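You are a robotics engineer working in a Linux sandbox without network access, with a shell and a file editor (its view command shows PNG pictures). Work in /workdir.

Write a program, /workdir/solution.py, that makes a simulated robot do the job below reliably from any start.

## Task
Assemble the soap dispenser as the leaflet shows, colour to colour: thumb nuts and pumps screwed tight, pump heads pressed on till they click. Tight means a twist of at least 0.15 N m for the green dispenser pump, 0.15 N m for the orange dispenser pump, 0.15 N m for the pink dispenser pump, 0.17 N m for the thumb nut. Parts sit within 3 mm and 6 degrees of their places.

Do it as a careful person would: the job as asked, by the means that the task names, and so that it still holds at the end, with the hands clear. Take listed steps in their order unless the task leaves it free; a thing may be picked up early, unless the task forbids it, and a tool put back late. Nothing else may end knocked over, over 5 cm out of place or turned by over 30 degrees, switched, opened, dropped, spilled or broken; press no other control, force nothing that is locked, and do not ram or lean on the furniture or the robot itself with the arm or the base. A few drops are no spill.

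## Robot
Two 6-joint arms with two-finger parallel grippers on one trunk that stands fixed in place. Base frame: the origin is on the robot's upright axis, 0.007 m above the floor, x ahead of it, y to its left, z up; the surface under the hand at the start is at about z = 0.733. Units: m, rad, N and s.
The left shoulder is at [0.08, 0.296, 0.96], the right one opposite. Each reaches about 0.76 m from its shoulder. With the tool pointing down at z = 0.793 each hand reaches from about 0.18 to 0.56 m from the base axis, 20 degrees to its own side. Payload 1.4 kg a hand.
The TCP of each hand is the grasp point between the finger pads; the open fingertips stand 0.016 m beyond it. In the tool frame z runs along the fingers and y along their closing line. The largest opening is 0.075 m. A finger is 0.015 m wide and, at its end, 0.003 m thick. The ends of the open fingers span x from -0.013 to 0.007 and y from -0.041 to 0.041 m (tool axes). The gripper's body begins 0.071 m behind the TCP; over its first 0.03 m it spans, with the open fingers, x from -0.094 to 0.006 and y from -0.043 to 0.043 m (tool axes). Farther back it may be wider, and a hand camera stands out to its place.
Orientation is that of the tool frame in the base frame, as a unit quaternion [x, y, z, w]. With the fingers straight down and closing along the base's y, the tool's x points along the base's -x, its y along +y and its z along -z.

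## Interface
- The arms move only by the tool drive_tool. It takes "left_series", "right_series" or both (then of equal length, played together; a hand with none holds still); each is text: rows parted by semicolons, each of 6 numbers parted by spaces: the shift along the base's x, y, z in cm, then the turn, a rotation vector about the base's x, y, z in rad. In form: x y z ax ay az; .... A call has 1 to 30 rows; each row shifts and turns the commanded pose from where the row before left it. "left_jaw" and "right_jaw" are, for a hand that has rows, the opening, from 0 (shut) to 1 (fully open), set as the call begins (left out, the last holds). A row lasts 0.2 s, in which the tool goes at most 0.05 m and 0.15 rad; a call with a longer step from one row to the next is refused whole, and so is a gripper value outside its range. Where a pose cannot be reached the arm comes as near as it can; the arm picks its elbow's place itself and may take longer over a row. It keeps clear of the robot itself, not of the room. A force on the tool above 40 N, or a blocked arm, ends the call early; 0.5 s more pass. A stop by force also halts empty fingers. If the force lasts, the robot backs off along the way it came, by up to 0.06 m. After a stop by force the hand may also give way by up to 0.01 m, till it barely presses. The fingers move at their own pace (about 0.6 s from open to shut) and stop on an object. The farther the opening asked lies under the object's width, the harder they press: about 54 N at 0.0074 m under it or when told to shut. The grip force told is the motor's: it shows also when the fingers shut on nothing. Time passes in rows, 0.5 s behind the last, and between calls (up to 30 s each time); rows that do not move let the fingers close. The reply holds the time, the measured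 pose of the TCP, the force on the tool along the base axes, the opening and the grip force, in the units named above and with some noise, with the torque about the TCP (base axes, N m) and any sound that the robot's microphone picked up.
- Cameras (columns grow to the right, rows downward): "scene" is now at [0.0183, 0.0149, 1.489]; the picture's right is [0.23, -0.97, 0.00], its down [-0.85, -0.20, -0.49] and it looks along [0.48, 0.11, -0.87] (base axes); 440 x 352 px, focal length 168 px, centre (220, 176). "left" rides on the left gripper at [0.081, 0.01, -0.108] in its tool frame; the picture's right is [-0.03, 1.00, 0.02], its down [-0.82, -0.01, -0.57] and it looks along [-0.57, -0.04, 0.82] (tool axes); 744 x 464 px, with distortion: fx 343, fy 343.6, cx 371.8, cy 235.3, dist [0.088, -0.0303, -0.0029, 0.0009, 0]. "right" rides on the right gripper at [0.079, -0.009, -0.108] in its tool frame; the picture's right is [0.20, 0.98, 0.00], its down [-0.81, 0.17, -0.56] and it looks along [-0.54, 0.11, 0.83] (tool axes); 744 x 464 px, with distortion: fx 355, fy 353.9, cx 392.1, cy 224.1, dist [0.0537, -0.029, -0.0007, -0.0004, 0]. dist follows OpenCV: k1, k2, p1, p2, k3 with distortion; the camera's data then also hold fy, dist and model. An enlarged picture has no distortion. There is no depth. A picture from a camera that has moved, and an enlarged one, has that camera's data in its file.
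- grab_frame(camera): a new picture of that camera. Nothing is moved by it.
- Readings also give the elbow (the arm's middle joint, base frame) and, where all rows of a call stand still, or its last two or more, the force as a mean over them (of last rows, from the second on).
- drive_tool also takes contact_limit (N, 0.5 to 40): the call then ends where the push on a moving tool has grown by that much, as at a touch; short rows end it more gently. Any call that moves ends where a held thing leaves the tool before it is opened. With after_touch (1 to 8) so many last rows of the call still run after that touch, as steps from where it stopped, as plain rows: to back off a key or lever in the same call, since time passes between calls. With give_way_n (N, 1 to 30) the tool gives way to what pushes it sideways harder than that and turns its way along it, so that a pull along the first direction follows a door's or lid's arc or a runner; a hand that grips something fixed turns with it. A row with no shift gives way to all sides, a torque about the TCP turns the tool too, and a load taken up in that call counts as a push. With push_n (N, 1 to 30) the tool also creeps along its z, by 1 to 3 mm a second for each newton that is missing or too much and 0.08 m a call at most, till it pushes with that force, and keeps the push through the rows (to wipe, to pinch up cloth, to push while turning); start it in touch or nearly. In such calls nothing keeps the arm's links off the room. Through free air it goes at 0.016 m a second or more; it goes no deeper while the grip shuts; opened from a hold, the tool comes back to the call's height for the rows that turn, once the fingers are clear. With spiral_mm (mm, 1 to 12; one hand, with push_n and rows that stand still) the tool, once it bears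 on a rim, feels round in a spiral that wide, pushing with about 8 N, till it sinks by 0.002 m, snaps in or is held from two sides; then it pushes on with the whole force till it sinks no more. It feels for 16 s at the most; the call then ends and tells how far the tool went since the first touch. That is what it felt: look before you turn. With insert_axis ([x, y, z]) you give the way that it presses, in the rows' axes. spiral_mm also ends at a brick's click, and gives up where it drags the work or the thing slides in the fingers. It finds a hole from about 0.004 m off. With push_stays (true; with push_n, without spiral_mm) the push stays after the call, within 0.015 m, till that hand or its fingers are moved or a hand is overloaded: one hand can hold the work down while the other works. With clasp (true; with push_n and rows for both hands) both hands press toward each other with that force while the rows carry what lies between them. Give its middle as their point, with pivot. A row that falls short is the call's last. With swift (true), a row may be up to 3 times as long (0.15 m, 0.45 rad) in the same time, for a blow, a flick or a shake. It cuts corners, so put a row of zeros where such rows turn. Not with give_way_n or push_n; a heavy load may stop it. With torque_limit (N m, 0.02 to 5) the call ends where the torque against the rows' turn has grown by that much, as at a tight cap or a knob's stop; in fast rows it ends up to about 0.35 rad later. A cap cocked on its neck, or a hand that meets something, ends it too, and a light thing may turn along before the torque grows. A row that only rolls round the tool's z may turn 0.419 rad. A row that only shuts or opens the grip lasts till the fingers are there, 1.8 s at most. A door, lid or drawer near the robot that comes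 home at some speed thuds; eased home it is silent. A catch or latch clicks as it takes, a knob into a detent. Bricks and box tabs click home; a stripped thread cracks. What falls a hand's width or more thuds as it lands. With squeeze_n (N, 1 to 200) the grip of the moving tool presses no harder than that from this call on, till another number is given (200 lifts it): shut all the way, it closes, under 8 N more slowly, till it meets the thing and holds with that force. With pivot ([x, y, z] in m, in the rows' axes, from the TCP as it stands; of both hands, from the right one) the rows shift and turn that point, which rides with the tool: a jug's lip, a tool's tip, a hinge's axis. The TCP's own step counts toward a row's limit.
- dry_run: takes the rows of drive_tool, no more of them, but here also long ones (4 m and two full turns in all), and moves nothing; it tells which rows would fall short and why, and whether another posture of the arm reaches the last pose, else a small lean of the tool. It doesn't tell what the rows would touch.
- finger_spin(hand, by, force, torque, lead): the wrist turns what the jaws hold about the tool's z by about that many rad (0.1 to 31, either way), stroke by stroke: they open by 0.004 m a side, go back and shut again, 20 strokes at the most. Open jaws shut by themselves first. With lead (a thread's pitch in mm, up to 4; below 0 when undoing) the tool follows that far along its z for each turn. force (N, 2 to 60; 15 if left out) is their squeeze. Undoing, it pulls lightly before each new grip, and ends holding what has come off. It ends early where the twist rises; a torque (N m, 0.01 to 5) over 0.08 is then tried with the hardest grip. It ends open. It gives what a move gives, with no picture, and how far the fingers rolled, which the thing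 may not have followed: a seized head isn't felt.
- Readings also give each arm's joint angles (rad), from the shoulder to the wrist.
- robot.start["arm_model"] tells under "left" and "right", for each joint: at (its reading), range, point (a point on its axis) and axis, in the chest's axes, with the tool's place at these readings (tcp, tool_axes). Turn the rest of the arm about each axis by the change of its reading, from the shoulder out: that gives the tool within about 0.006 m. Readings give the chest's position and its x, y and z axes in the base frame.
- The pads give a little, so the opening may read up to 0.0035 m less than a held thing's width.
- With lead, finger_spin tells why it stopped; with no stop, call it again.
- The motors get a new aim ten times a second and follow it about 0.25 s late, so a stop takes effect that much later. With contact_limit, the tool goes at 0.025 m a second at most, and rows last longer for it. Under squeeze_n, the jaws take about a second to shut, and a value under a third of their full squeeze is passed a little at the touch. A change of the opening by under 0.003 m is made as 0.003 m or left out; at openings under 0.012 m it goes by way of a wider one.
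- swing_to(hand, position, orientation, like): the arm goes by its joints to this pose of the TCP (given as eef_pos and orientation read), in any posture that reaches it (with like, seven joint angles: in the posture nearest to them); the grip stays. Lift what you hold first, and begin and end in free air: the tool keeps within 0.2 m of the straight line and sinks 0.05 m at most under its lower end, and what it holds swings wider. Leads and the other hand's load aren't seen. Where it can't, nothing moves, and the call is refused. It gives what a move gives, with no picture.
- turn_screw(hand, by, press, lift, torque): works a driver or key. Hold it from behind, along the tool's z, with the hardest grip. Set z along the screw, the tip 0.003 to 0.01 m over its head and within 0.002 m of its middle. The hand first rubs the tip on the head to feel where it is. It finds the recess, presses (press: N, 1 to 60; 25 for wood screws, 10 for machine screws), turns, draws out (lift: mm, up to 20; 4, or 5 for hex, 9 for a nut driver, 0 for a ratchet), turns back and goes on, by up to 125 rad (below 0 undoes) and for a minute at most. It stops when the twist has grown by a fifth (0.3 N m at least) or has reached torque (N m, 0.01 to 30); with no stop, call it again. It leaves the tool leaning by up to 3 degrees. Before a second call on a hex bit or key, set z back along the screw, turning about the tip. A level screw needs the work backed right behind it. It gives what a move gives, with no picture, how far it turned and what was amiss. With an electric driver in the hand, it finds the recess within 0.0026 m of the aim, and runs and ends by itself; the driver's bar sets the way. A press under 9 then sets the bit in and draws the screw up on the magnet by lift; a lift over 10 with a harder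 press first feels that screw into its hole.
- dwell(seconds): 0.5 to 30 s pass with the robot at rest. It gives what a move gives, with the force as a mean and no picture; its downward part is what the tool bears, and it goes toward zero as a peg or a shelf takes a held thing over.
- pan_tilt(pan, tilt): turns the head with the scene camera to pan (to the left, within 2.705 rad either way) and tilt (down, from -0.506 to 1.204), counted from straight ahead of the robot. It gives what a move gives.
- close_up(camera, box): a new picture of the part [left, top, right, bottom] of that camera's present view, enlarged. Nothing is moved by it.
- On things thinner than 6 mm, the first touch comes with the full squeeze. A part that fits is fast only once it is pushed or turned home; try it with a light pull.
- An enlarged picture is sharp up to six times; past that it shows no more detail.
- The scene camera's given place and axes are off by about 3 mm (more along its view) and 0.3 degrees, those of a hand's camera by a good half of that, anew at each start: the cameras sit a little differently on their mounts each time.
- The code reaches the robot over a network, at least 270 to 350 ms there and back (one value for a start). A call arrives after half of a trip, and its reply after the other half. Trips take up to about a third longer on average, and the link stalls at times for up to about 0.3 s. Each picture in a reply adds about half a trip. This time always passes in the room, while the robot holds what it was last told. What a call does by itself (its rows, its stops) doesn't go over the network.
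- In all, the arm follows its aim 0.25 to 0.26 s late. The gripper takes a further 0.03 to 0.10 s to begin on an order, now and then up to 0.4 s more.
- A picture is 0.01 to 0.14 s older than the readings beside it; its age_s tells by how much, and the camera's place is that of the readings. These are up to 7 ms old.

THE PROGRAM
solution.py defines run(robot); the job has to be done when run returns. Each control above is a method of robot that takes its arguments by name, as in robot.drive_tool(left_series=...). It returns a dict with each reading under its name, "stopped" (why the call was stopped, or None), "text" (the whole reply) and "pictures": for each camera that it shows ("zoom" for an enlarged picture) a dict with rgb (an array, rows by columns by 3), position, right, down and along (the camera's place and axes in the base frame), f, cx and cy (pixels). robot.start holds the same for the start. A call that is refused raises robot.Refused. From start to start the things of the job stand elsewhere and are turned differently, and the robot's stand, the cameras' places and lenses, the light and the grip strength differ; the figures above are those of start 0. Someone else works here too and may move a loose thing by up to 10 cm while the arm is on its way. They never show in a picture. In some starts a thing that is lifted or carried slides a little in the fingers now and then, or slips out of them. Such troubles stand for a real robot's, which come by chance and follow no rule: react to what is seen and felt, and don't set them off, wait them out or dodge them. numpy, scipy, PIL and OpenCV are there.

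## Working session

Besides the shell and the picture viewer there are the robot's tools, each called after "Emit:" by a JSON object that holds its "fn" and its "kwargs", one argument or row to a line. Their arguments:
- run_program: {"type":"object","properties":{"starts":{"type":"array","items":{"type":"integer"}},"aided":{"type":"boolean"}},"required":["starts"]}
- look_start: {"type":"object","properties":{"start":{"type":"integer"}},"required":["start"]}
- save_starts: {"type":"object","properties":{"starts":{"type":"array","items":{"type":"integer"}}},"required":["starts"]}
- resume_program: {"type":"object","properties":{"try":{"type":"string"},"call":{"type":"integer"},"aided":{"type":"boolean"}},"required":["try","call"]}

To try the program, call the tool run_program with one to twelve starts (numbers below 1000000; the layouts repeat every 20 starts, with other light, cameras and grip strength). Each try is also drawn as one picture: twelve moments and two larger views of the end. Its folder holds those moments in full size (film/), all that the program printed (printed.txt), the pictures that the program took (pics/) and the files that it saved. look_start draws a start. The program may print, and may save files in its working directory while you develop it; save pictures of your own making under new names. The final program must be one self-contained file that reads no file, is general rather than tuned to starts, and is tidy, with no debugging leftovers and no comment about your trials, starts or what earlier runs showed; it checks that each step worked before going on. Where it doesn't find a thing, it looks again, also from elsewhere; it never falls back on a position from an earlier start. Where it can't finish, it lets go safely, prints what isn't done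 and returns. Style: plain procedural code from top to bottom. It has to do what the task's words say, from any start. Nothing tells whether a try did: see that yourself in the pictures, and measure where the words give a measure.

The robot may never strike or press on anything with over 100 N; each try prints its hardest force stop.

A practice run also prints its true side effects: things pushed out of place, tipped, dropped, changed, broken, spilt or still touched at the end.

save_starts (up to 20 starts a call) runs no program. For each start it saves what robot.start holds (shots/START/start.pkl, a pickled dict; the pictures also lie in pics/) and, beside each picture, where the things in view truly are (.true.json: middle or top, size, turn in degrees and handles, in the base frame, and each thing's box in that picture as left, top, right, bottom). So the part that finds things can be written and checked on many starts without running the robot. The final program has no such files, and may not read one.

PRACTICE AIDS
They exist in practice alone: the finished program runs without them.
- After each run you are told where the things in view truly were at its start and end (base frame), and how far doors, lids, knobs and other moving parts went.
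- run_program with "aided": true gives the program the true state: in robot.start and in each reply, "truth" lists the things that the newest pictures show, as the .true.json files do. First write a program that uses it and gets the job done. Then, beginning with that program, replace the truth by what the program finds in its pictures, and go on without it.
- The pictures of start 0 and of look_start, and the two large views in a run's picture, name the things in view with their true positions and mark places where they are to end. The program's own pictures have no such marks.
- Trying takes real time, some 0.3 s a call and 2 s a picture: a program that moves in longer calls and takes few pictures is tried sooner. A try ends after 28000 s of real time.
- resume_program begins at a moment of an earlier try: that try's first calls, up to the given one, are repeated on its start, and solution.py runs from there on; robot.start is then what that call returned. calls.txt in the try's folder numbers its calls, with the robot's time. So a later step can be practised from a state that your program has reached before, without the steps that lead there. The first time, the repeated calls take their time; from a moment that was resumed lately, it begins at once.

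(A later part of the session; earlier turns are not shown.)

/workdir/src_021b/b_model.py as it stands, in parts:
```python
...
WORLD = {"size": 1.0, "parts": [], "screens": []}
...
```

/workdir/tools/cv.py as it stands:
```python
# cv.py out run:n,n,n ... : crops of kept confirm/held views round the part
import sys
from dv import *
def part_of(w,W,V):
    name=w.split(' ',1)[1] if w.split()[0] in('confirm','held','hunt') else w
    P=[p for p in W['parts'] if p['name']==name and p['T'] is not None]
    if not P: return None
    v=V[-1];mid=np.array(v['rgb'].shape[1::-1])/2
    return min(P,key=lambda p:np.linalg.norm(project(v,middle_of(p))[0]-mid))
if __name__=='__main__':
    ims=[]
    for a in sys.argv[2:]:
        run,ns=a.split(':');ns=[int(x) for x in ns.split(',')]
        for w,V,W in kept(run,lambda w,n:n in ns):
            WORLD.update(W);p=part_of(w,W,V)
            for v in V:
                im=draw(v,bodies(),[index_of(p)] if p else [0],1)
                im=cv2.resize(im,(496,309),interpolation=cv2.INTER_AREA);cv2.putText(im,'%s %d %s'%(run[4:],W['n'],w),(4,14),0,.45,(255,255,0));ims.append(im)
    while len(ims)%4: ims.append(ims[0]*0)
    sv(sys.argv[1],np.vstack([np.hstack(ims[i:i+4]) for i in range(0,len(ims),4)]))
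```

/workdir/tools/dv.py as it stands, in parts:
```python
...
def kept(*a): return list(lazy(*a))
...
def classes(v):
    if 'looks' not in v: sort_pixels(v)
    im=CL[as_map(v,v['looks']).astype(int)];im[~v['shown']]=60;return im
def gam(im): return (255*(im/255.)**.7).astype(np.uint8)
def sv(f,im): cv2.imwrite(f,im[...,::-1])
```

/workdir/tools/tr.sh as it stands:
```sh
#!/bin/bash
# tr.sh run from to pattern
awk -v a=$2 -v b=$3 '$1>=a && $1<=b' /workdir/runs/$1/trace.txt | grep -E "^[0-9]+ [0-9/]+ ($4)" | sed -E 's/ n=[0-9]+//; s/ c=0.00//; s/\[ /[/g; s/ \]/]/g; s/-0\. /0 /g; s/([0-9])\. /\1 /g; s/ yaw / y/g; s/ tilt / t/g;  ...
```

```bash
cd /workdir; cat src/f_find.py; cat tools/kv.py
```

```text
# ---------------------------------------------------------------- finding the board

# One camera can't tell size from distance: the board is put at this height, and the arms then find the scale.
BOARD_HEIGHT = 0.755


def set_size(size, order=tuple(COLOURS)):
    WORLD.update(size=size, order=order)
    WORLD["board"] = {"T": np.eye(4), "shape": board_shape(order), "landmark": True}


def board_guesses(view):
    """The board's two likeliest poses in the base frame, from matching its plan with the picture laid flat."""
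    step, reach = 0.008, 48
    ground = np.dstack(np.meshgrid(np.arange(-0.2, 1.2, step), np.arange(-0.85, 0.85, step), BOARD_HEIGHT))
    flat = cv2.remap(view["soft"], project(view, ground)[0].astype(np.float32), None, cv2.INTER_LINEAR) + 8
    redness = np.log(flat[..., 0] / flat[..., 1])
    redness = np.clip(redness - np.median(redness[flat[..., 1] > 8]), -0.3, 0.3)
    around = np.dstack(np.meshgrid(*[np.arange(-reach, reach + 1) * step] * 2, 0))
    guesses = []
    for yaw in np.radians(np.arange(0, 180, 3)):
        x, y, _ = np.abs(around @ rot(UP * yaw)).T
        inside, margin = (x < 0.28) & (y < 0.145), (x < 0.33) & (y < 0.18)
        plan = (inside / inside.sum() - (margin & ~inside) / (margin & ~inside).sum()).T
        _, score, _, (column, row) = cv2.minMaxLoc(cv2.matchTemplate(redness, plan.astype(np.float32), cv2.TM_CCORR))
        guesses.append((score, yaw, ground[row + reach, column + reach]))
    _, yaw, middle = max(guesses, key=lambda guess: guess[0])
    return [pose(middle) @ spin(yaw + flip) @ pose([0, 0.054, 0]) for flip in (0, np.pi)]


def fit_board(view):
    """Tie the world frame to the board in a head picture; returns the share of its edges that were found."""
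    given, fits = view["T"], []
    set_size(0.975, (ANY,) * 3)
    for guess in board_guesses(view):
        trial = dict(view, T=inv(guess) @ given)
        away = np.r_[0.04 * trial["T"][:3, 3], 0, 0, 0]
        for doubt in (1, 0.3):
            fit = align([trial], [WORLD["board"]], [0], [trial], np.zeros(3),
                        np.c_[spread([0.012 * doubt, 0.012 * doubt, 0], [0.3, 0.3, 3 * doubt]), away * doubt])
        fits.append((fit["score"], fit["found"], trial["T"]))
    _, found, eye = max(fits, key=lambda fit: fit[0])
    factor = (given[2, 3] - BOARD_HEIGHT) / eye[2, 3]
    eye[:3, 3] *= factor
    base = spin(rotvec(eye[:3, :3] @ given[:3, :3].T)[2])
    WORLD.update(eye=eye, base=shifted(base, eye[:3, 3] - apply(base, given[:3, 3])))
    set_size(0.975 * factor, WORLD["order"])
    return found


def head_picture(robot, middle, zoom):
    reply = robot.close_up(camera="scene", box=zoom_box(WORLD["lens"]["hidden"].shape[::-1], middle, zoom))
    return view_of(reply["pictures"]["zoom"])


def overview(robot):
    """The work area as the head camera sees it, pieced together from enlarged pictures."""
    lens = dict(WORLD["lens"], T=WORLD["eye"])
    zoom, frame = min(6.0, 1120 / lens["f"]), np.array(lens["hidden"].shape[::-1])
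    points = np.stack(np.meshgrid(*np.linspace(*WORK_AREA, 40).T, [-0.01, 0.03]), -1).reshape(-1, 3)
    uv = np.clip(project(lens, points[apply(inv(WORLD["base"]), points)[:, 0] > 0.175])[0], 0, frame - 1) * zoom
    corner, pitch = uv.min(0), frame - 6
    size = np.ptp(uv, axis=0).astype(int)
    centre = lens["c"] * zoom - corner
    rgb, covered = np.zeros((*size[::-1], 3), np.uint8), np.zeros(size[::-1], np.uint8)
    tiles, counts = np.unique((uv - corner) // pitch, axis=0, return_counts=True)
    for tile in tiles[counts > 25]:
        piece = head_picture(robot, (corner + (tile + 0.5) * pitch) / zoom + 0.5, zoom)
        scale = lens["f"] * zoom / piece["f"]
        for source, canvas in ((piece["rgb"], rgb), (1 - piece["hidden"], covered)):
            cv2.warpAffine(source, np.c_[np.eye(2) * scale, centre - scale * piece["c"]], size.tolist(), canvas,
                           borderMode=cv2.BORDER_TRANSPARENT)
    view = dict(lens, rgb=rgb, soft=softened(rgb), f=lens["f"] * zoom, c=centre,
                hidden=COVERED * cv2.dilate(1 - covered, np.ones((7, 7))))
    hide_arms(view, HANDS)
    return view


def fit_leaflet(view):
    """Find the leaning sheet behind the board by its white rim."""
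    lean = pose(R=rot([-0.47, 0, 0]))
    rim = [[(x, 0.006), (x, -0.008)] for x in np.linspace(-0.19, 0.19, 24)]
    rim += [[(side * 0.197, z), (side * 0.223, z)] for side in (-1, 1) for z in np.linspace(0.02, 0.2, 10)]
    rim = np.insert(rim, 1, 0, axis=2)
    feet = np.stack(np.meshgrid(np.arange(-0.25, 0.25, 0.006), np.arange(0.1, 0.26, 0.003), kit(DESK_Z)), -1).reshape(-1, 3)
    whiteness, fits = np.log(view["soft"].min(2) + 10), []
    for yaw in np.radians(np.arange(-15, 16, 1.5)):
        uv = project(view, feet[:, None] + apply(spin(yaw) @ lean, rim).reshape(-1, 3))[0]
        seen = cv2.remap(whiteness, uv.astype(np.float32), None, cv2.INTER_LINEAR, borderMode=cv2.BORDER_REPLICATE)
        score = np.minimum(seen[:, ::2] - seen[:, 1::2], 0.9).mean(1)
        fits.append((score.max(), pose(feet[score.argmax()]) @ spin(yaw) @ lean))
    sheet = np.array([box(WHITE, span(0, 0.222), (-0.003, 0.08), (-0.005, 0.31))])
    WORLD["screens"] = [{"T": WORLD["base"], "shape": TRUNK}, {"T": max(fits, key=lambda fit: fit[0])[1], "shape": sheet}]


# ---------------------------------------------------------------- finding the parts

# A pixel takes the paint of the nearest row: redness, yellowness and lightness (logarithms) against the board's wood.
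TONES = [(ANY, 0, 0.03, -0.19), (ANY, 0.06, 0.44, -0.95), (ANY, -0.5, -0.24, -0.59), (ANY, 0.02, 0.13, -0.06),
         (ANY, -0.06, 1, -0.51), (ANY, 1.6, 0, -0.3), (CHROME, -0.12, -0.55, -0.33), (BLACK, -0.24, -0.53, -0.65),
         (GREEN, -0.55, 0.22, -0.32), (GREEN, -0.88, 0.47, -1.26), (ORANGE, 0.27, 0, 0.22), (ORANGE, 0.56, 0.85, -0.62),
         (PINK, 0.03, -0.65, -0.2), (PINK, 0.29, -0.47, 0.01)]
TONE_WEIGHTS = np.array([1, 0.53, 0.38], np.float32)


def sort_pixels(view):
    """Note for every second pixel which paint it looks like, and what the fixed things would show there."""
    shown = view["hidden"][::2, ::2] == 0
    uv = np.argwhere(shown)[:, ::-1] * 2
    depth, _, paint, face = np.concatenate([cast([WORLD["board"]] + WORLD["screens"], view, some)
                                            for some in np.array_split(uv, 12)], 1)
    red, green, blue = np.log(view["soft"][::2, ::2][shown] + 6).T
    tone = np.c_[red - green, green - blue, (red + green) / 2]
    wood = (paint == WOOD) & (face % 4 == 2)
    tone -= np.median(np.r_[tone[wood], np.tile([0.37, 0.57, 4.58], (400, 1))], 0)
    table = np.array(TONES, np.float32)
    nearest = np.argmin([(((tone - row[1:]) * TONE_WEIGHTS) ** 2).sum(1) for row in table], 0)
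    view.update(shown=shown, pixels=uv, depth=depth, looks=table[nearest, 0], light=tone[:, 2],
                paint=np.where((paint == WOOD) & ~wood, ANY, paint))


def as_map(view, values):
    plane = np.zeros(view["shown"].shape, np.float32)
    plane[view["shown"]] = values
    return plane


def weigh_pixels(view, part):
    """Mark the pixels that speak for a part (its colour, with nothing else to account for it) and those against it."""
    if "looks" not in view:
        sort_pixels(view)
    depth, _, paint, _ = cast([p for p in bodies()[1:] if p is not part], view, view["pixels"])
    paint = np.where(depth < view["depth"], paint, view["paint"])
    expected = paint == part["paint"]
    if part["paint"] not in COLOURS:
        lightest = np.select([np.isin(paint, (WOOD, DESK, BROWN)), paint == BLACK, paint == STEEL], [-9, -0.2, 0.5], 9)
        expected = view["light"] < lightest
    alike = as_map(view, view["looks"] == part["paint"])
    view.update(signs=alike * (1 - cv2.dilate(as_map(view, expected), np.ones((3, 3)))), against=view["shown"] - alike,
                nearest=as_map(view, np.minimum(depth, view["depth"])))


def on_level(view, uv, height):
    eye, ray = view["T"][:3, 3], rays(view, uv)
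    return eye + ray * (height - eye[2]) / np.minimum(ray[..., 2:], -0.01)


def sightings(view, part):
    """The middles of the few largest patches that may show the part."""
    solid = cv2.morphologyEx(view["signs"], cv2.MORPH_OPEN, np.ones((2, 2)))
    count, labels = cv2.connectedComponents(cv2.dilate(solid, np.ones((5, 5))).astype(np.uint8))
    rows, columns = np.nonzero(solid)
    area = np.bincount(labels[rows, columns], minlength=count) + 1e-9
    uv = 2 * np.stack([np.bincount(labels[rows, columns], a, count) / area for a in (columns, rows)], 1)
    places = on_level(view, uv, part["radius"] / 2)
    area *= (2 * project(view, places)[1] / view["f"]) ** 2
    area *= ((places[:, :2] > WORK_AREA[0] - 0.03) & (places[:, :2] < WORK_AREA[1] + 0.03)).all(1)
    return [uv[i] for i in np.argsort(-area)[:5] if area[i] > max(0.08 * area.max(), 0.003 * part["radius"])]


def lattice(middle, cell, half):
    return middle + cell * np.dstack(np.meshgrid(*[np.arange(-half, half + 1)] * 2))


def sketch(view, part, T, uv):
    """Which of these pixels may show the part's colour, and which have to.

    Faces seen edge-on mirror what lies round them, and chrome looks grey only where it mirrors the ceiling."""
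    depth, _, paint, face = cast([dict(part, T=T)], view, uv.reshape(-1, 2))
    ray, face = rays(view, uv.reshape(-1, 2)), face % 4
    outward = unit(apply(inv(T), view["T"][:3, 3] + ray * depth[:, None]) * [1, 1, 0])
    flat = (face == 2) | (part["shape"][0, 0] == BOX)
    normal = np.where(flat[:, None], np.eye(3)[face % 3], outward) @ T[:3, :3].T
    facing = (unit(ray) * normal).sum(1)
    nearest = cv2.remap(view["nearest"], (uv / 2).astype(np.float32), None, cv2.INTER_NEAREST).ravel()
    may = (paint == part["paint"]) & ((depth < nearest + 0.012) | (nearest == 0))
    if part["paint"] == CHROME:
        may &= (face < 3) & (unit(ray)[:, 2] - 2 * facing * normal[:, 2] > 0.1)
    must = may * np.clip(np.abs(facing) / 0.5, 0.3, 1) ** 2
    return np.c_[may, must].reshape(uv.shape).astype(np.float32)


def votes(view, uv, depth):
    """Pixels for (1) and against (-1) a part at this depth; those that a nearer thing covers don't count."""
    signs, against, nearest = (cv2.remap(view[key], (uv / 2).astype(np.float32), None, cv2.INTER_LINEAR)
                               for key in ("signs", "against", "nearest"))
    return np.dstack([signs, -against * np.where(nearest > depth, 1, 0.15)]).astype(np.float32)


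def coverage(view, part):
    """The area, against a usual one, by which the part's outline holds more pixels for it than against it."""
    middle, depth = project(view, middle_of(part))
    uv = lattice(middle, part["radius"] * view["f"] / depth / 24, 28)
    usual = 4 * np.prod(np.sort(part["shape"][0, 5:8])[1:])
    return (sketch(view, part, part["T"], uv) * votes(view, uv, depth - 0.015)).sum() * (part["radius"] / 24) ** 2 / usual


def tops_under(part, view, uv):
    """The heights of the level tops on which a part may lie that is seen at this pixel."""
    tops = [(DESK_Z, -900, 900, -900, 900), (0, -289, 289, -204, 94), (FLOOR_Z, -147, 147, -40, 40), (RACK_Z, 200, 240, -170, 60)]
    tops += [(11.7, -35, 35, -117, -73)] * (part["kind"] == "bar")
    heights = []
    for height, left, right, front, back in kit(tops):
        x, y, _ = on_level(view, uv, height + 0.7 * part["middle"][2])
        inside = min(x - left, right - x, y - front, back - y)
        heights += [height] * int(inside > -0.004 - 0.5 * part["middle"][2])
        if height == 0 and inside > 0.012 + part["middle"][2]:
            del heights[0]
    for bar in parts_of("bar"):
        if bar is not part and bar["T"] is not None:
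            height = apply(bar["T"], bar["outline"])[:, 2].max()
            spot = apply(inv(bar["T"]), on_level(view, uv, height + 0.7 * part["middle"][2]))
            heights += [height] * int((np.abs(spot) - bar["outline"].max(0))[:2].max() < 0.004 + 0.5 * part["middle"][2])
    return heights


def ways_to_lie(part, view, uv):
    """Poses over the origin in which a part seen at this pixel may lie: on a top, or leaning on the board's rim."""
    poses = []
    for P in resting_poses(part):
        standing = abs(P[2, 2]) > 0.99
        turns = {"nut": [0], "bottle": HEADINGS[:12], "bar": HEADINGS / 2}.get(part["kind"] * int(standing), HEADINGS)
        poses += [spin(a) @ P for a in turns]
    ways = [shifted(P, height * UP) for height in tops_under(part, view, uv) for P in poses]
    if part["kind"] == "pump" and abs(on_level(view, uv, kit(RACK_Z + 8))[0] - kit(RACK_X)) < 0.042:
        ways.append(pose(kit([0, 0, RACK_Z])))
    x, y, _ = on_level(view, uv, 0.005)
    rims = np.array([x, y, -x, -y]) - kit([289, 94, 289, 204])
    if -0.008 < rims.max() < part["radius"] + 0.015:
        steep = min(np.arcsin(kit(-DESK_Z) / part["radius"] / 1.4), 0.65)
        for P in poses if part["kind"] != "nut" else poses[:1] + poses[1:-1:3] + poses[-1:]:
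            R = rot(rot(UP * rims.argmax() * np.pi / 2)[:, 1] * steep) @ P[:3, :3]
            ways.append(pose(-np.r_[(R @ part["middle"])[:2], (part["outline"] @ R[2]).min() - kit(DESK_Z)], R))
    return ways


def likely_poses(view, part, middle):
    """The poses whose outlines best cover the part's colour round a pixel."""
    found = []
    for P in ways_to_lie(part, view, middle):
        height = apply(P, part["middle"])[2]
        place = on_level(view, middle, height)
        depth = project(view, place)[1]
        if 0.05 < depth < 1.5:
            cell = part["radius"] * view["f"] / depth / 16
            outline = sketch(view, part, shifted(P, place * [1, 1, 0]), lattice(middle, cell, 18))
            scores = cv2.matchTemplate(votes(view, lattice(middle, cell, 32), depth - 0.015), outline, cv2.TM_CCORR)
            _, score, _, shift = cv2.minMaxLoc(scores)
            found.append((score * cell ** 2, shifted(P, on_level(view, middle + cell * (np.array(shift) - 14), height) * [1, 1, 0])))
    found.sort(key=lambda f: -f[0])
    kept = []
    for score, T in found:
        alike = [K for K in kept if np.abs(K[2] - T[2]).max() < 0.002]
        if score > 0.7 * found[0][0] and len(alike) < 3 and all(np.abs(K - T).max() > 0.3 for K in alike):
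            kept.append(T)
    return kept[:10]


def lies_level(part, T):
    return T[2, 2] > 0.999 or min(np.abs(P[2, :3] - T[2, :3]).max() for P in resting_poses(part)) < 0.03


def resting_doubt(part, shift, turn):
    """How a part that lies still may be off from where it is thought to be."""
    if lies_level(part, part["T"]):
        return without_spin(part, spread([shift, shift, 0.0003], [0.1, 0.1, turn]))
    return without_spin(part, spread([shift, shift, 0.0012], turn))


def without_spin(part, root):
    """A doubt less the turn of a round part about its own axis."""
    axis = part["T"][:3, 2] * (part["kind"] in ("nut", "pump"))
    return np.r_[root[:3], root[3:] - np.outer(axis, axis @ root[3:])]


def judge(views, part, T, root=None):
    """Fit the part to the views, beginning at pose T: its merit, the share of edges found and the fitted pose."""
    part["T"] = T
    root = resting_doubt(part, 0.0012 + part["radius"] / 40, 6) if root is None else root
    fit = align(views, bodies(), [index_of(part)], [part], middle_of(part), root)
    merit = np.mean([coverage(view, part) for view in views]) * min(1, fit["found"] / 0.35) ** 2
    merit += 2 * fit["score"] * min(1, fit["count"] / 25)
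    outline = apply(part["T"], part["outline"][None, ::5])
    outline = outline[:, (part["outline"][::5, 2] > -0.001)]
    for things, most in ((furniture()[:1], 0.3), ([p for p in bodies()[1:] if p is not part], 0.15)):
        merit -= np.clip(-30 * (distances(things, outline, 0.0, 0.001)[0] + 0.003), 0, most)
    merit -= 0.06 * (not lies_level(part, T)) + 0.25 * (part["kind"] in ("pump", "bar") and T[2, 2] < 0.9)
    outside = np.maximum(WORK_AREA[0] - middle_of(part)[:2], middle_of(part)[:2] - WORK_AREA[1]).max()
    return merit - 20 * max(outside + 0.01, 0), fit["found"], part["T"]


def recognise(views, part, least=0.4):
    """Find a part in the views and note its pose. False if it isn't there."""
    for view in views:
        weigh_pixels(view, part)
    known = [T for T in [part["last"]] + rack_seats() * (part["kind"] == "pump") if T is not None]
    known += [shifted(seat, height * UP) for seat in seats_of(part) for height in {0, float(kit(DROPS[part["kind"]][1]))}]
    if part["kind"] == "nut" and parts_of("bar")[0]["fitted"]:
        known += [seat @ spin(a) @ pose(kit([10, 0, 6]), rot([0, 0.52, 0])) for seat in seats_of(part) for a in HEADINGS[::4]]
    poses = [T for T in known if max(coverage(view, dict(part, T=T)) for view in views) > 0.1 - 0.3 * (part["paint"] == CHROME)]
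    poses += [T for view in views for middle in sightings(view, part) for T in likely_poses(view, part, middle)]
    poses = [T for T in poses if all(np.linalg.norm(apply(T, part["middle"]) - p) > 0.02 for p in part["ruled_out"])]
    fits = sorted((judge(views, part, T) for T in poses), key=lambda fit: -fit[0])
    trace("recognised", part, fits)
    part.update(T=None, sure=False)
    if fits and fits[0][0] > least:
        merit, found, T = fits[0]
        rival = max([m for m, _, R in fits if np.abs((R - T)[:3, 2:] / [0.2, 0.004]).max() > 1], default=0)
        part.update(T=T, sure=merit > max(1.2, rival + 0.2) and found > 0.55 and T[2, 2] > 0.999)
        if part["sure"] or part["last"] is None:
            part["last"] = T
    return part["T"] is not None


def survey(robot, view=None):
    """Find all loose parts with the head camera; one whose place it can't see is taken to be still there."""
    view = view or overview(robot)
    keep("survey", view)
    for part in WORLD["parts"]:
        before = part["T"]
        if not part["fitted"]:
            recognise([view], part)
            if before is not None and not part["sure"] and coverage(view, dict(part, T=before)) > -0.3:
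                part["T"] = before


def read_pockets(view):
    """The pockets' colours from the left."""
    depth = cast(bodies()[1:], view, view["pixels"])[0]
    looks = [view["looks"][(view["paint"] == paint) & (view["depth"] < depth)] for paint in WORLD["order"]]
    return max(itertools.permutations(COLOURS), key=lambda order: sum((l == p).sum() for l, p in zip(looks, order)))


def get_bearings(robot):
    """Find the board, the leaflet and the parts, turning the head if the board isn't in sight."""
    WORLD.update(parts=[], screens=[], lens=view_of(robot.start["pictures"]["scene"]))
    for pan in (0.0, 0.6, -0.6, None):
        if fit_board(WORLD["lens"]) > 0.5:
            break
        require(pan is not None, "the board isn't to be seen")
        robot.pan_tilt(pan=pan, tilt=1.0)
        WORLD["lens"] = view_of(robot.grab_frame(camera="scene")["pictures"]["scene"])
    fit_leaflet(dict(WORLD["lens"], T=WORLD["eye"]))
    for hand in HANDS:
        ARM[hand]["rest"] = rest_posture(hand)
        park(robot, hand)
    closer = head_picture(robot, project(dict(WORLD["lens"], T=WORLD["eye"]), np.zeros(3))[0], 380 / WORLD["lens"]["f"])
    require(fit_board(closer) > 0.45, "the board isn't to be made out")
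    fit_leaflet(dict(closer, T=WORLD["eye"]))
    set_size(WORLD["size"])
    view = overview(robot)
    align([view], bodies(), [0], [view], np.zeros(3), spread([0.002, 0.002, 0.003], 0.2))
    WORLD["eye"] = view["T"]
    WORLD["parts"] = [new_part(kind, paint) for kind, paints in CONTENTS.items() for paint in paints]
    for part in parts_of("bottle"):
        recognise([view], part)
    set_size(WORLD["size"], read_pockets(view))
    sort_pixels(view)
    survey(robot, view)


def viewing_poses(place, reaches):
    """Tool poses from which a hand camera sees a place just beyond its fingertips, and how far off each is."""
    attitudes = [pose(place, tool_axes(heading, lean)) for heading in HEADINGS for lean in np.arange(-0.9, 1.0, 0.15)]
    return (np.array([A @ pose([0.34 * r - 0.08, 0, 0.108 - 0.94 * r]) for r in reaches for A in attitudes]),
            np.repeat(reaches, len(attitudes)))


def watch(robot, hand):
    """Bring the free hand's camera round to see a held part from the side, for one camera tells its distance poorly."""
    part, helper = ARM[hand]["held"], other_hand(hand)
    place = middle_of(part) - 0.012 * UP
    T, reaches = viewing_poses(place, [0.24, 0.3, 0.37, 0.45])
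    q, room = solve(helper, T)
    q, reaches, eyes = q[room > 0.08], reaches[room > 0.08], (T[room > 0.08] @ ARM[helper]["mount"])[:, :3, 3]
    clear = clearance(helper, q, obstacles())
    sight, own = unit(eyes - place), unit(true_camera(hand, CALIBRATION["x"])[:3, 3] - middle_of(part))
    balls, radii = arm_balls(hand, joints(hand)[None], ARM[hand]["opening"])
    offsets = balls - apply(part["T"], part["outline"][::len(part["outline"]) // 24])[:, None]
    along = np.maximum(offsets @ sight.T, 0)
    shaded = ((offsets ** 2).sum(2)[..., None] - along ** 2 < radii[:, None] ** 2).any(1).mean(0)
    cost = 5 * shaded + 3 * view_blocked(eyes, place, part) + 4 * (sight @ own) ** 2 + 3 * np.maximum(0.3 - sight[:, 2], 0)
    cost += 4 * reaches + 0.6 * np.linalg.norm((q - joints(helper)) * LEVERS, axis=1) + 40 * (0.03 - clear)
    for i in np.argsort(cost + 99 * (clear < 0.018))[:9:3]:
        if clear[i] >= 0.018 and travel(robot, helper, q[i]) and locate_hand(robot, helper, part)["located"]:
            trace("watch", helper, cost[i], shaded[i], sight[i] @ own, sight[i, 2], reaches[i], clear[i])
            ARM[helper]["watched"] = part
            return


def look_at(robot, place, earlier, part):
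    """A hand camera's view of a place from close by and from another side than the earlier views, or None."""
    T, reaches = viewing_poses(place, np.array([0.175, 0.215, 0.275, 0.345]) + min(part["radius"], 0.06))
    options = []
    for hand in HANDS:
        q, room = solve(hand, T)
        at = np.flatnonzero(room > 0.08)
        if len(at):
            camera = T[at] @ ARM[hand]["mount"]
            sight = unit(camera[:, :3, 3] - place)
            points, radii = arm_balls(hand, q[at], FULL_OPENING)
            clear = distances(obstacles(), points, radii)
            if any(bottle["T"] is None for bottle in parts_of("bottle")):
                clear = np.minimum(clear, (points[..., 2] - radii).min(1) - 0.1)
            cost = 8 * reaches[at] + 3 * view_blocked(camera[:, :3, 3], place, part) + 5 * np.maximum(0.65 - sight[:, 2], 0)
            cost += 1.2 * np.linalg.norm((q[at] - joints(hand)) * LEVERS, axis=1) + 40 * (0.03 - clear)
            cost += (camera[:, :3, 2] * unit(camera[:, :3, 3])).sum(1)
            for view in earlier:
                cost += 12 * np.maximum(sight @ unit(view["T"][:3, 3] - place) - 0.75, 0)
            able = (clear > 0.015) & (trunk_room(hand, q[at]) > 0.01)
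            options += [(c, hand, angles) for c, angles in zip(cost[able], q[at][able])]
    for _, hand, q in sorted(options, key=lambda option: option[0])[:12:4]:
        if park(robot, other_hand(hand)) and travel(robot, hand, q):
            return locate_hand(robot, hand, part)
    return None


def inspect(robot, part):
    """Make sure of a part's pose with two views from close by, and follow it up if it shows elsewhere."""
    for _ in range(3):
        place, views = middle_of(part), []
        for _ in range(2):
            views += filter(None, [look_at(robot, place, views, part)])
        keep(part["name"], *views)
        if not views:
            return
        if not recognise(views, part, 0.5):
            part["ruled_out"].append(place)
            if not recognise(views[-1:], part):
                return
        elif np.linalg.norm(middle_of(part) - place) < 0.025:
            resting = judge(views, part, part["T"])
            free = judge(views, part, part["T"], without_spin(part, spread(0.002, 8)))
            trace("recognised", part, [free])
            T = (free if free[0] > resting[0] + 0.15 else resting)[2]
            part.update(T=T, last=T, sure=True)
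            return


def hunt(robot, part):
    """Search the work area with the hand cameras, first where the head camera can't see."""
    spots = np.stack(np.meshgrid(*np.linspace(*WORK_AREA, 30).T, 0.004), -1).reshape(-1, 3)

    def shown(view, reach):
        uv, depth = project(view, spots)
        return in_sight(view, uv) & (depth > 0.05) & (depth < np.minimum(reach, cast(bodies(), view, uv)[0]))

    head = dict(WORLD["lens"], T=WORLD["eye"], hidden=np.zeros_like(WORLD["lens"]["hidden"]))
    hide_arms(head, HANDS)
    chance = np.where(shown(head, 9), 0.1, 1) * (distances(obstacles(), spots[:, None], 0.0) > 0.002)
    if part["last"] is not None:
        chance /= 0.1 + np.linalg.norm((spots - part["last"][:3, 3])[:, :2], axis=1)
    near = np.linalg.norm(spots[:, None] - spots, axis=2) < 0.06
    for _ in range(14):
        best = np.argmax(near @ chance * (chance > 0))
        view = look_at(robot, spots[best], [], part)
        chance[near[best]] *= 0.3
        if view is not None:
            chance[shown(view, 0.4)] *= 0.05
            keep("hunt " + part["name"], view)
            if recognise([view], part):
                inspect(robot, part)
        if part["T"] is not None:
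            return


def locate(robot, part):
    """Make sure of where a part lies: by a close look, else with the head camera, else by a search."""
    if part["T"] is not None and not part["sure"]:
        inspect(robot, part)
    if part["T"] is None:
        for hand in HANDS:
            park(robot, hand)
        survey(robot)
        if part["T"] is not None and not part["sure"]:
            inspect(robot, part)
    if part["T"] is None:
        hunt(robot, part)
    part["ruled_out"] = []
    return part["T"] is not None
# kv.py out run:n,n : kept views (left) with colour classes (right)
from cv import *
ims=[]
for a in sys.argv[2:]:
    run,ns=a.split(':');ns=[int(x) for x in ns.split(',')]
    for w,V,W in kept(run,lambda w,n:n in ns):
        WORLD.update(W)
        for v in V: ims.append(cv2.resize(np.hstack([gam(v['rgb']),classes(v)]),(1488,464)))
sv(sys.argv[1],np.vstack(ims))
```

```bash
cd /workdir/tools; cat > kv.py <<'E'
# kv.py out run:n,n : kept views (left) with colour classes (right)
from cv import *
ims=[]
for a in sys.argv[2:]:
    run,ns=a.split(':');ns=[int(x) for x in ns.split(',')]
    for w,V,W in kept(run,lambda w,n:n in ns):
        WORLD.update(W)
        for v in V: ims.append(np.hstack([cv2.resize(gam(v['rgb']),(744,464)),cv2.resize(classes(v),(744,464),interpolation=cv2.INTER_NEAREST)]))
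sv(sys.argv[1],np.vstack(ims))
E
rm -f /tmp/a.png; python3 kv.py /tmp/a.png 022_start306:328; cat cv.py | head -60; ./tr.sh 022_start306 300 410 'do|TROUBLE|recognised' 250 | grep -i -E 'nut|TROUBLE' | head -20
```

```text
# cv.py out run:n,n,n ... : crops of kept confirm/held views round the part
import sys
from dv import *
def part_of(w,W,V):
    name=w.split(' ',1)[1] if w.split()[0] in('confirm','held','hunt') else w
    P=[p for p in W['parts'] if p['name']==name and p['T'] is not None]
    if not P: return None
    v=V[-1];mid=np.array(v['rgb'].shape[1::-1])/2
    return min(P,key=lambda p:np.linalg.norm(project(v,middle_of(p))[0]-mid))
if __name__=='__main__':
    ims=[]
    for a in sys.argv[2:]:
        run,ns=a.split(':');ns=[int(x) for x in ns.split(',')]
        for w,V,W in kept(run,lambda w,n:n in ns):
            WORLD.update(W);p=part_of(w,W,V)
            for v in V:
                im=draw(v,bodies(),[index_of(p)] if p else [0],1)
                im=cv2.resize(im,(496,309),interpolation=cv2.INTER_AREA);cv2.putText(im,'%s %d %s'%(run[4:],W['n'],w),(4,14),0,.45,(255,255,0));ims.append(im)
    while len(ims)%4: ims.append(ims[0]*0)
    sv(sys.argv[1],np.vstack([np.hstack(ims[i:i+4]) for i in range(0,len(ims),4)]))
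328 recognised nut (27) 0.46 0.60 [11.6 -217.4 -0.9] y-177 t90.0 | 0.43 0.56 [14.7 -215.9 -1.4] y0 t119.8 TRUE [11.5 -220.1 -2.] y-177 t90
328 recognised nut (8) 0.00 0.00 [121.3 0 102.1] y0 t0.0 | 0.00 0.00 [121.3 0 108.] y0 t0.0 TRUE [-120.9 1.3 100.6] y143 t0
336 recognised nut (2) 0.20 0.40 [132.4 -1.5 105.1] y0 t30.5 | 0.04 0.33 [131.5 9.7 106.6] y60 t30.0 TRUE [-120.9 1.3 100.6] y143 t0
338 recognised nut (8) 0.25 0.51 [135.8 -2.5 103.9] y-0 t27.5 | 0.12 0.45 [128.5 -13.1 106.6] y-60 t27.4 TRUE [-120.9 1.3 100.6] y143 t0
340 recognised nut (8) 0.39 0.52 [116.1 12 105.] y119 t24.9 | 0.31 0.60 [124.8 10.5 106.2] y61 t23.0 TRUE [-120.9 1.3 100.6] y143 t0
343 recognised nut (32) 0.50 0.27 [-106.8 15.2 12.] y122 t90.0 | 0.49 0.26 [-108 19.7 15.5] y122 t90.0 TRUE [-120.9 1.3 100.6] y143 t0
347 recognised nut (24) 0.32 0.35 [-128.4 -5.4 9.5] y-0 t0.0 | 0.25 0.30 [-137.1 -13.5 13.] y0 t0.0 TRUE [-120.9 1.3 100.6] y143 t0
347 recognised nut (15) 0.71 0.44 [-137.4 -14 13.] y-0 t0.0 | 0.63 0.38 [-134.2 -14.8 9.5] y0 t0.0 TRUE [-120.9 1.3 100.6] y143 t0
351 recognised nut (18) 0.25 0.50 [128.2 10.8 104.3] y60 t27.1 | 0.22 0.26 [-140.6 -15.6 15.5] y-179 t90.0 TRUE [-120.9 1.3 100.6] y143 t0
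351 recognised nut (8) 0.25 0.50 [128.2 10.8 104.3] y60 t27.1 | 0.19 0.46 [128.2 -11.6 107.] y-60 t26.5 TRUE [-120.9 1.3 100.6] y143 t0
354 recognised nut (16) 0.28 0.37 [-145.2 37.7 104.8] y133 t90.0 | 0.20 0.39 [-141.9 43.9 104.6] y-30 t90.0 TRUE [-120.9 1.3 100.6] y143 t0
358 recognised nut (8) 0.00 0.00 [121.3 0 102.1] y0 t0.0 | 0.00 0.00 [121.3 0 108.] y0 t0.0 TRUE [-120.9 1.3 100.6] y143 t0
363 recognised nut (8) 0.00 0.00 [121.3 0 102.1] y0 t0.0 | 0.00 0.00 [121.3 0 108.] y0 t0.0 TRUE [-120.9 1.3 100.6] y143 t0
367 recognised nut (8) 0.00 0.00 [121.3 0 102.1] y0 t0.0 | 0.00 0.00 [121.3 0 108.] y0 t0.0 TRUE [-120.9 1.3 100.6] y143 t0
371 recognised nut (8) 0.18 0.35 [115.5 -11.6 106.] y-120 t31.1 | 0.11 0.35 [129.9 -12.3 106.1] y-60 t30.0 TRUE [-120.9 1.3 100.6] y143 t0
374 recognised nut (9) 0.16 0.39 [-171 166.7 -0.6] y41 t90.0 | 0.00 0.00 [121.3 0 102.1] y0 t0.0 TRUE [-120.9 1.3 100.6] y143 t0
377 recognised nut (8) 0.00 0.00 [121.3 0 102.1] y0 t0.0 | 0.00 0.00 [121.3 0 108.] y0 t0.0 TRUE [-120.9 1.3 100.6] y143 t0
381 recognised nut (8) 0.00 0.00 [121.3 0 102.1] y0 t0.0 | 0.00 0.00 [121.3 0 108.] y0 t0.0 TRUE [-120.9 1.3 100.6] y143 t0
384 recognised nut (8) 0.00 0.00 [121.3 0 102.1] y0 t0.0 | 0.00 0.00 [121.3 0 108.] y0 t0.0 TRUE [-120.9 1.3 100.6] y143 t0
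387 recognised nut (8) 0.43 0.57 [129.3 13.6 107.7] y60 t25.7 | 0.21 0.33 [137.4 1.4 108.6] y0 t31.9 TRUE [-120.9 1.3 100.6] y143 t0
```

View /tmp/a.png

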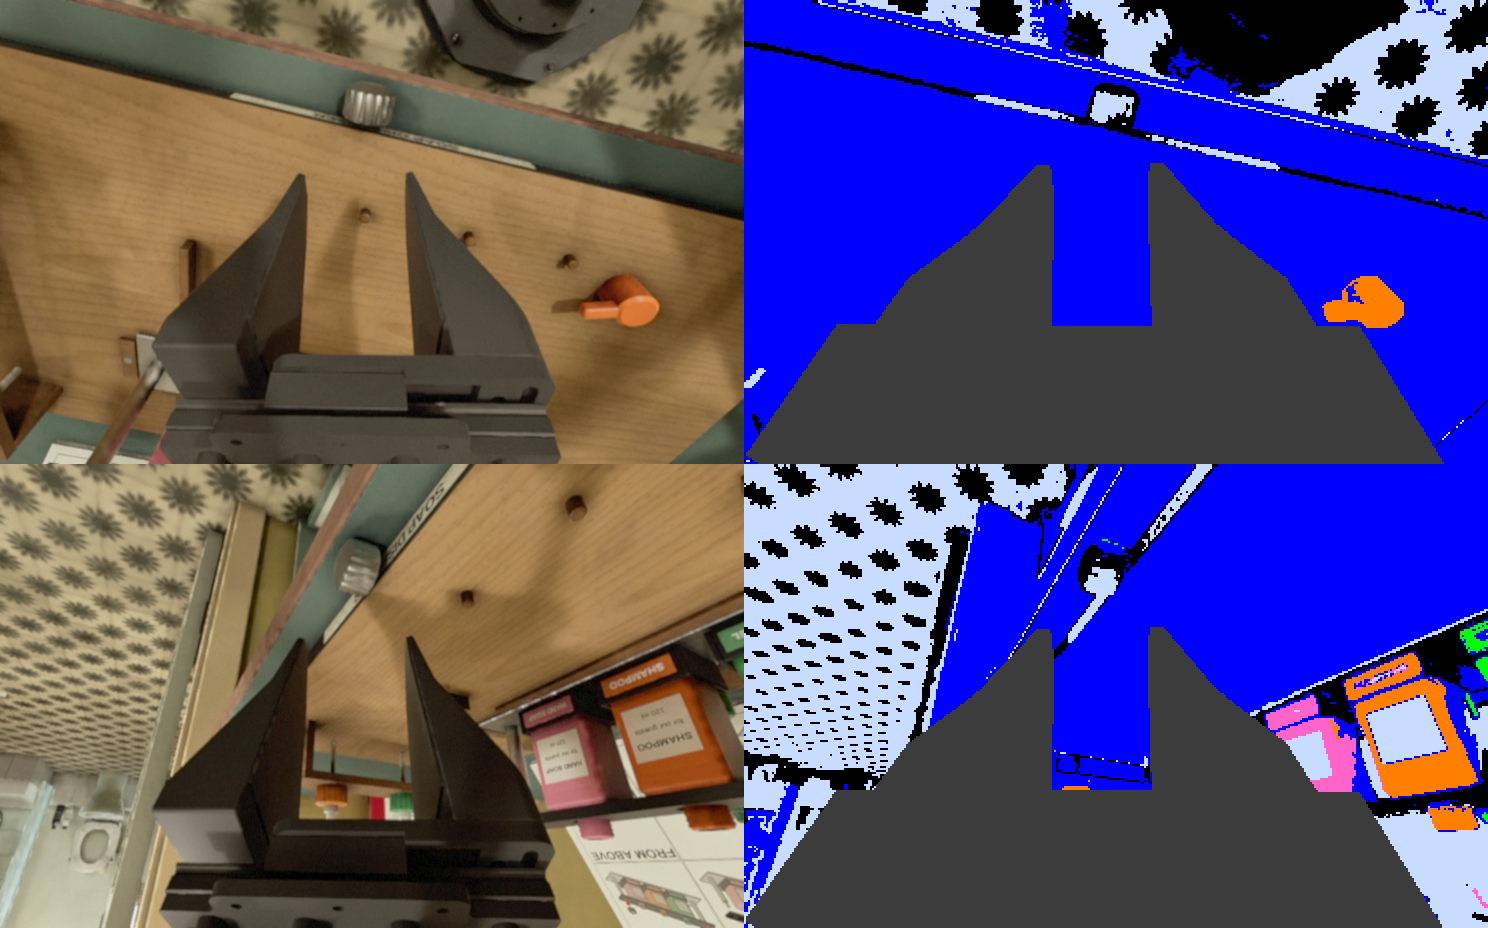

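```bash
cd /workdir/tools; cat reg.py; cat ed.py; sed -n '/^def new_part/,$p' ../src/b_model.py; sed -n '/^def board_shape/,/^def new_part/p' ../src/b_model.py
```

```text
# reg.py runglob [what regex]: recognition regression on kept first surveys and inspections
import dv,sys,re,os
from dv import *
from multiprocessing import Pool
dv.trace=lambda *a:None
def err(p):
    if p['T'] is None: return 999,''
    t=truth_of(p)
    if t=='no truth': return 0,''
    a,b=[np.array(re.search(r'\[(.*?)\]',s).group(1).split(),float) for s in (mine(p),t)]
    tilt=abs(float(mine(p).split()[-1])-float(t.split()[-1]))
    return np.linalg.norm(a-b)+min(tilt,180-tilt if p['kind']=='bar' else 999)/8,mine(p)+' '+t
def one(run):
    out=[];n=0;first=True;k=0
    for w,V,W in lazy(run,lambda w,n:w.split()[0] not in('confirm','held','hunt') and (n or 0)<700 and re.search((sys.argv[2:] or ['.'])[0],w)):
        if not V or w=='survey' and not first or k>5: continue
        WORLD.update(W);ROB['truth']=W['truth'];k+=1
        WORLD['parts']=[dict(new_part(p['kind'],p['paint']),**{k:p[k] for k in('T','last','fitted')}) for p in W['parts']]
        P=WORLD['parts'] if w=='survey' else [min([p for p in WORLD['parts'] if p['name']==w and p['T'] is not None],key=lambda p:np.linalg.norm(project(V[0],middle_of(p))[0]-V[0]['c']))]
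        first&=w!='survey'
        for p in P:
            recognise(V,p);e,s=err(p);n+=1
            if e>6: out.append('%s %s %s %s sure=%d %s'%(run[9:],W['n'],w[:6],p['name'],p['sure'],s))
    return n,out
if __name__=='__main__':
    runs=[os.path.basename(os.path.dirname(f)) for f in sorted(glob.glob('/workdir/runs/%s/views.pkl'%sys.argv[1]))]
    R=Pool(2).map(one,runs,1);print(sum(r[0] for r in R),'checked');print('\n'.join(l for r in R for l in r[1]))
def sub(f,a,b):
    p='/workdir/'+(f if '/' in f else 'src/'+f);s=open(p).read()
    assert s.count(a)==1,(f,s.count(a),a[:70])
    open(p,'w').write(s.replace(a,b))
def redef(f,name,new):
    import re
    p='/workdir/'+(f if '/' in f else 'src/'+f);s=open(p).read()
    m=re.search(r'^def %s\(.*?(?=^\S|\Z)'%name,s,re.S|re.M);assert m,name
    open(p,'w').write((s[:m.start()]+(new.strip('\n')+'\n\n\n' if new else '')+s[m.end():]).rstrip('\n')+'\n')
def new_part(kind, paint):
    shape = part_shape(kind, paint)
    solid = shape[shape[:, 0] != HOLE]
    outline = np.concatenate([contour(solid, np.full(3, side), 0.002)[0] for side in (1.0, -1.0)])
    return {"kind": kind, "paint": paint, "name": (COLOURS.get(paint, "") + " " + kind).strip(), "shape": shape,
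            "outline": outline, "middle": shape[0, 2:5], "radius": np.linalg.norm(outline - shape[0, 2:5], axis=1).max(),
            "T": None, "last": None, "ruled_out": [], "turned": 0, "sure": False, "landmark": False, "fitted": False, "done": False}


def middle_of(part):
    return apply(part["T"], part["middle"])


def resting_poses(part):
    """The ways in which a part can lie on a level top with its middle over the origin, the upright one first."""
    side, flipped = rot([np.pi / 2, 0, 0]), rot([np.pi, 0, 0])
    attitudes = {"bottle": [np.eye(3), side, side @ rot(UP * np.pi / 2)], "bar": [np.eye(3), side],
                 "nut": [np.eye(3), side, flipped], "pump": [side],
                 "head": [np.eye(3), side @ rot(UP * 1.3), side @ rot(UP * -1.3), flipped]}[part["kind"]]
    return [pose(-np.r_[(R @ part["middle"])[:2], (part["outline"] @ R[2]).min()], R) for R in attitudes]


def board_shape(order):
    """The desk, the board and all that is fixed to it; order gives the pockets' colours from the left."""
    rows = [box(WOOD, span(0, 288.8), (-203.9, 93.9), (DESK_Z, 0)), box(DESK, (-560, 420), (-232, 220), (-30, DESK_Z)),
            box(STEEL, span(0, 134.6), span(0, 28), (0, FLOOR_Z)), box(BROWN, (200, 240), (-169.7, 60), (45.8, RACK_Z)),
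            box(BROWN, (200, 240), (-169.7, -162.1), (0, 45.8)), box(BROWN, (200, 240), (52.4, 60), (0, 45.8))]
    for s in (-1, 1):
        rows += [rod(CHROME, s * POST_X, 0, (FLOOR_Z, SHOULDER_Z), 6), rod(CHROME, s * POST_X, 0, (SHOULDER_Z, STUD_Z), 2.8),
                 box(BROWN, span(0, 99.7), (s * 28, s * 40.4), (0, FLOOR_Z)),
                 box(BROWN, (s * 134.6, s * 147.3), span(0, 19.9), (0, FLOOR_Z)),
                 box(BROWN, span(s * 97, 2.6), (-116.6, -73.1), (0, 11.7))]
        rows += [rod(STEEL, s * x, y, (FLOOR_Z, 3.8), 2.9) for x, y in ((72, 34.5), (72, -34.5), (141.7, 0))]
    for i, colour in zip((-1, 0, 1), order):
        x = i * POCKET_PITCH
        rows += [box(colour, span(x, 19), span(0, 15), (FLOOR_Z, 3.7)), box(colour, span(x, 21.1), (-22.9, -22.6), (7.3, 20)),
                 rod(BROWN, 60 * i - 60, -159.8, (0, 6.9), 3.1)]
        for s in (-1, 1):
            rows += [box(BLACK, span(x, 26.6), (s * 22.6, s * 20), (FLOOR_Z, 23.4)),
                     box(BLACK, (x + s * 26.6, x + s * 24), span(0, 22.6), (FLOOR_Z, 23.4))]
    return solids(rows)


def bodies():
    return [WORLD["board"]] + [p for p in WORLD["parts"] if p["T"] is not None]


def index_of(part):
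    return next(i for i, b in enumerate(bodies()) if b is part)


def parts_of(kind):
    return [p for p in WORLD["parts"] if p["kind"] == kind]


def rack_seats():
    return [pose(kit([RACK_X, y, RACK_Z])) for y in RACK_HOLES]


def seats_of(part):
    """The free places in which a part may end."""
    if part["paint"] in COLOURS:
        across = [(WORLD["order"].index(part["paint"]) - 1) * POCKET_PITCH]
    else:
        across = [-POST_X, POST_X] if part["kind"] == "nut" else [0]
    height = {"bottle": FLOOR_Z, "bar": SHOULDER_Z, "nut": BAR_TOP, "pump": PUMP_Z, "head": HEAD_Z}[part["kind"]]
    taken = [p["T"][0, 3] for p in parts_of(part["kind"]) if p["fitted"] and p is not part]
    return [pose(kit([x, 0, height])) for x in across if all(abs(kit(x) - t) > 0.02 for t in taken)]
def board_shape(order):
    """The desk, the board and all that is fixed to it; order gives the pockets' colours from the left."""
    rows = [box(WOOD, span(0, 288.8), (-203.9, 93.9), (DESK_Z, 0)), box(DESK, (-560, 420), (-232, 220), (-30, DESK_Z)),
            box(STEEL, span(0, 134.6), span(0, 28), (0, FLOOR_Z)), box(BROWN, (200, 240), (-169.7, 60), (45.8, RACK_Z)),
            box(BROWN, (200, 240), (-169.7, -162.1), (0, 45.8)), box(BROWN, (200, 240), (52.4, 60), (0, 45.8))]
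    for s in (-1, 1):
        rows += [rod(CHROME, s * POST_X, 0, (FLOOR_Z, SHOULDER_Z), 6), rod(CHROME, s * POST_X, 0, (SHOULDER_Z, STUD_Z), 2.8),
                 box(BROWN, span(0, 99.7), (s * 28, s * 40.4), (0, FLOOR_Z)),
                 box(BROWN, (s * 134.6, s * 147.3), span(0, 19.9), (0, FLOOR_Z)),
                 box(BROWN, span(s * 97, 2.6), (-116.6, -73.1), (0, 11.7))]
        rows += [rod(STEEL, s * x, y, (FLOOR_Z, 3.8), 2.9) for x, y in ((72, 34.5), (72, -34.5), (141.7, 0))]
    for i, colour in zip((-1, 0, 1), order):
        x = i * POCKET_PITCH
        rows += [box(colour, span(x, 19), span(0, 15), (FLOOR_Z, 3.7)), box(colour, span(x, 21.1), (-22.9, -22.6), (7.3, 20)),
                 rod(BROWN, 60 * i - 60, -159.8, (0, 6.9), 3.1)]
        for s in (-1, 1):
            rows += [box(BLACK, span(x, 26.6), (s * 22.6, s * 20), (FLOOR_Z, 23.4)),
                     box(BLACK, (x + s * 26.6, x + s * 24), span(0, 22.6), (FLOOR_Z, 23.4))]
    return solids(rows)


def bodies():
    return [WORLD["board"]] + [p for p in WORLD["parts"] if p["T"] is not None]


def index_of(part):
    return next(i for i, b in enumerate(bodies()) if b is part)


def parts_of(kind):
    return [p for p in WORLD["parts"] if p["kind"] == kind]


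def rack_seats():
    return [pose(kit([RACK_X, y, RACK_Z])) for y in RACK_HOLES]


def seats_of(part):
    """The free places in which a part may end."""
    if part["paint"] in COLOURS:
        across = [(WORLD["order"].index(part["paint"]) - 1) * POCKET_PITCH]
    else:
        across = [-POST_X, POST_X] if part["kind"] == "nut" else [0]
    height = {"bottle": FLOOR_Z, "bar": SHOULDER_Z, "nut": BAR_TOP, "pump": PUMP_Z, "head": HEAD_Z}[part["kind"]]
    taken = [p["T"][0, 3] for p in parts_of(part["kind"]) if p["fitted"] and p is not part]
    return [pose(kit([x, 0, height])) for x in across if all(abs(kit(x) - t) > 0.02 for t in taken)]
```

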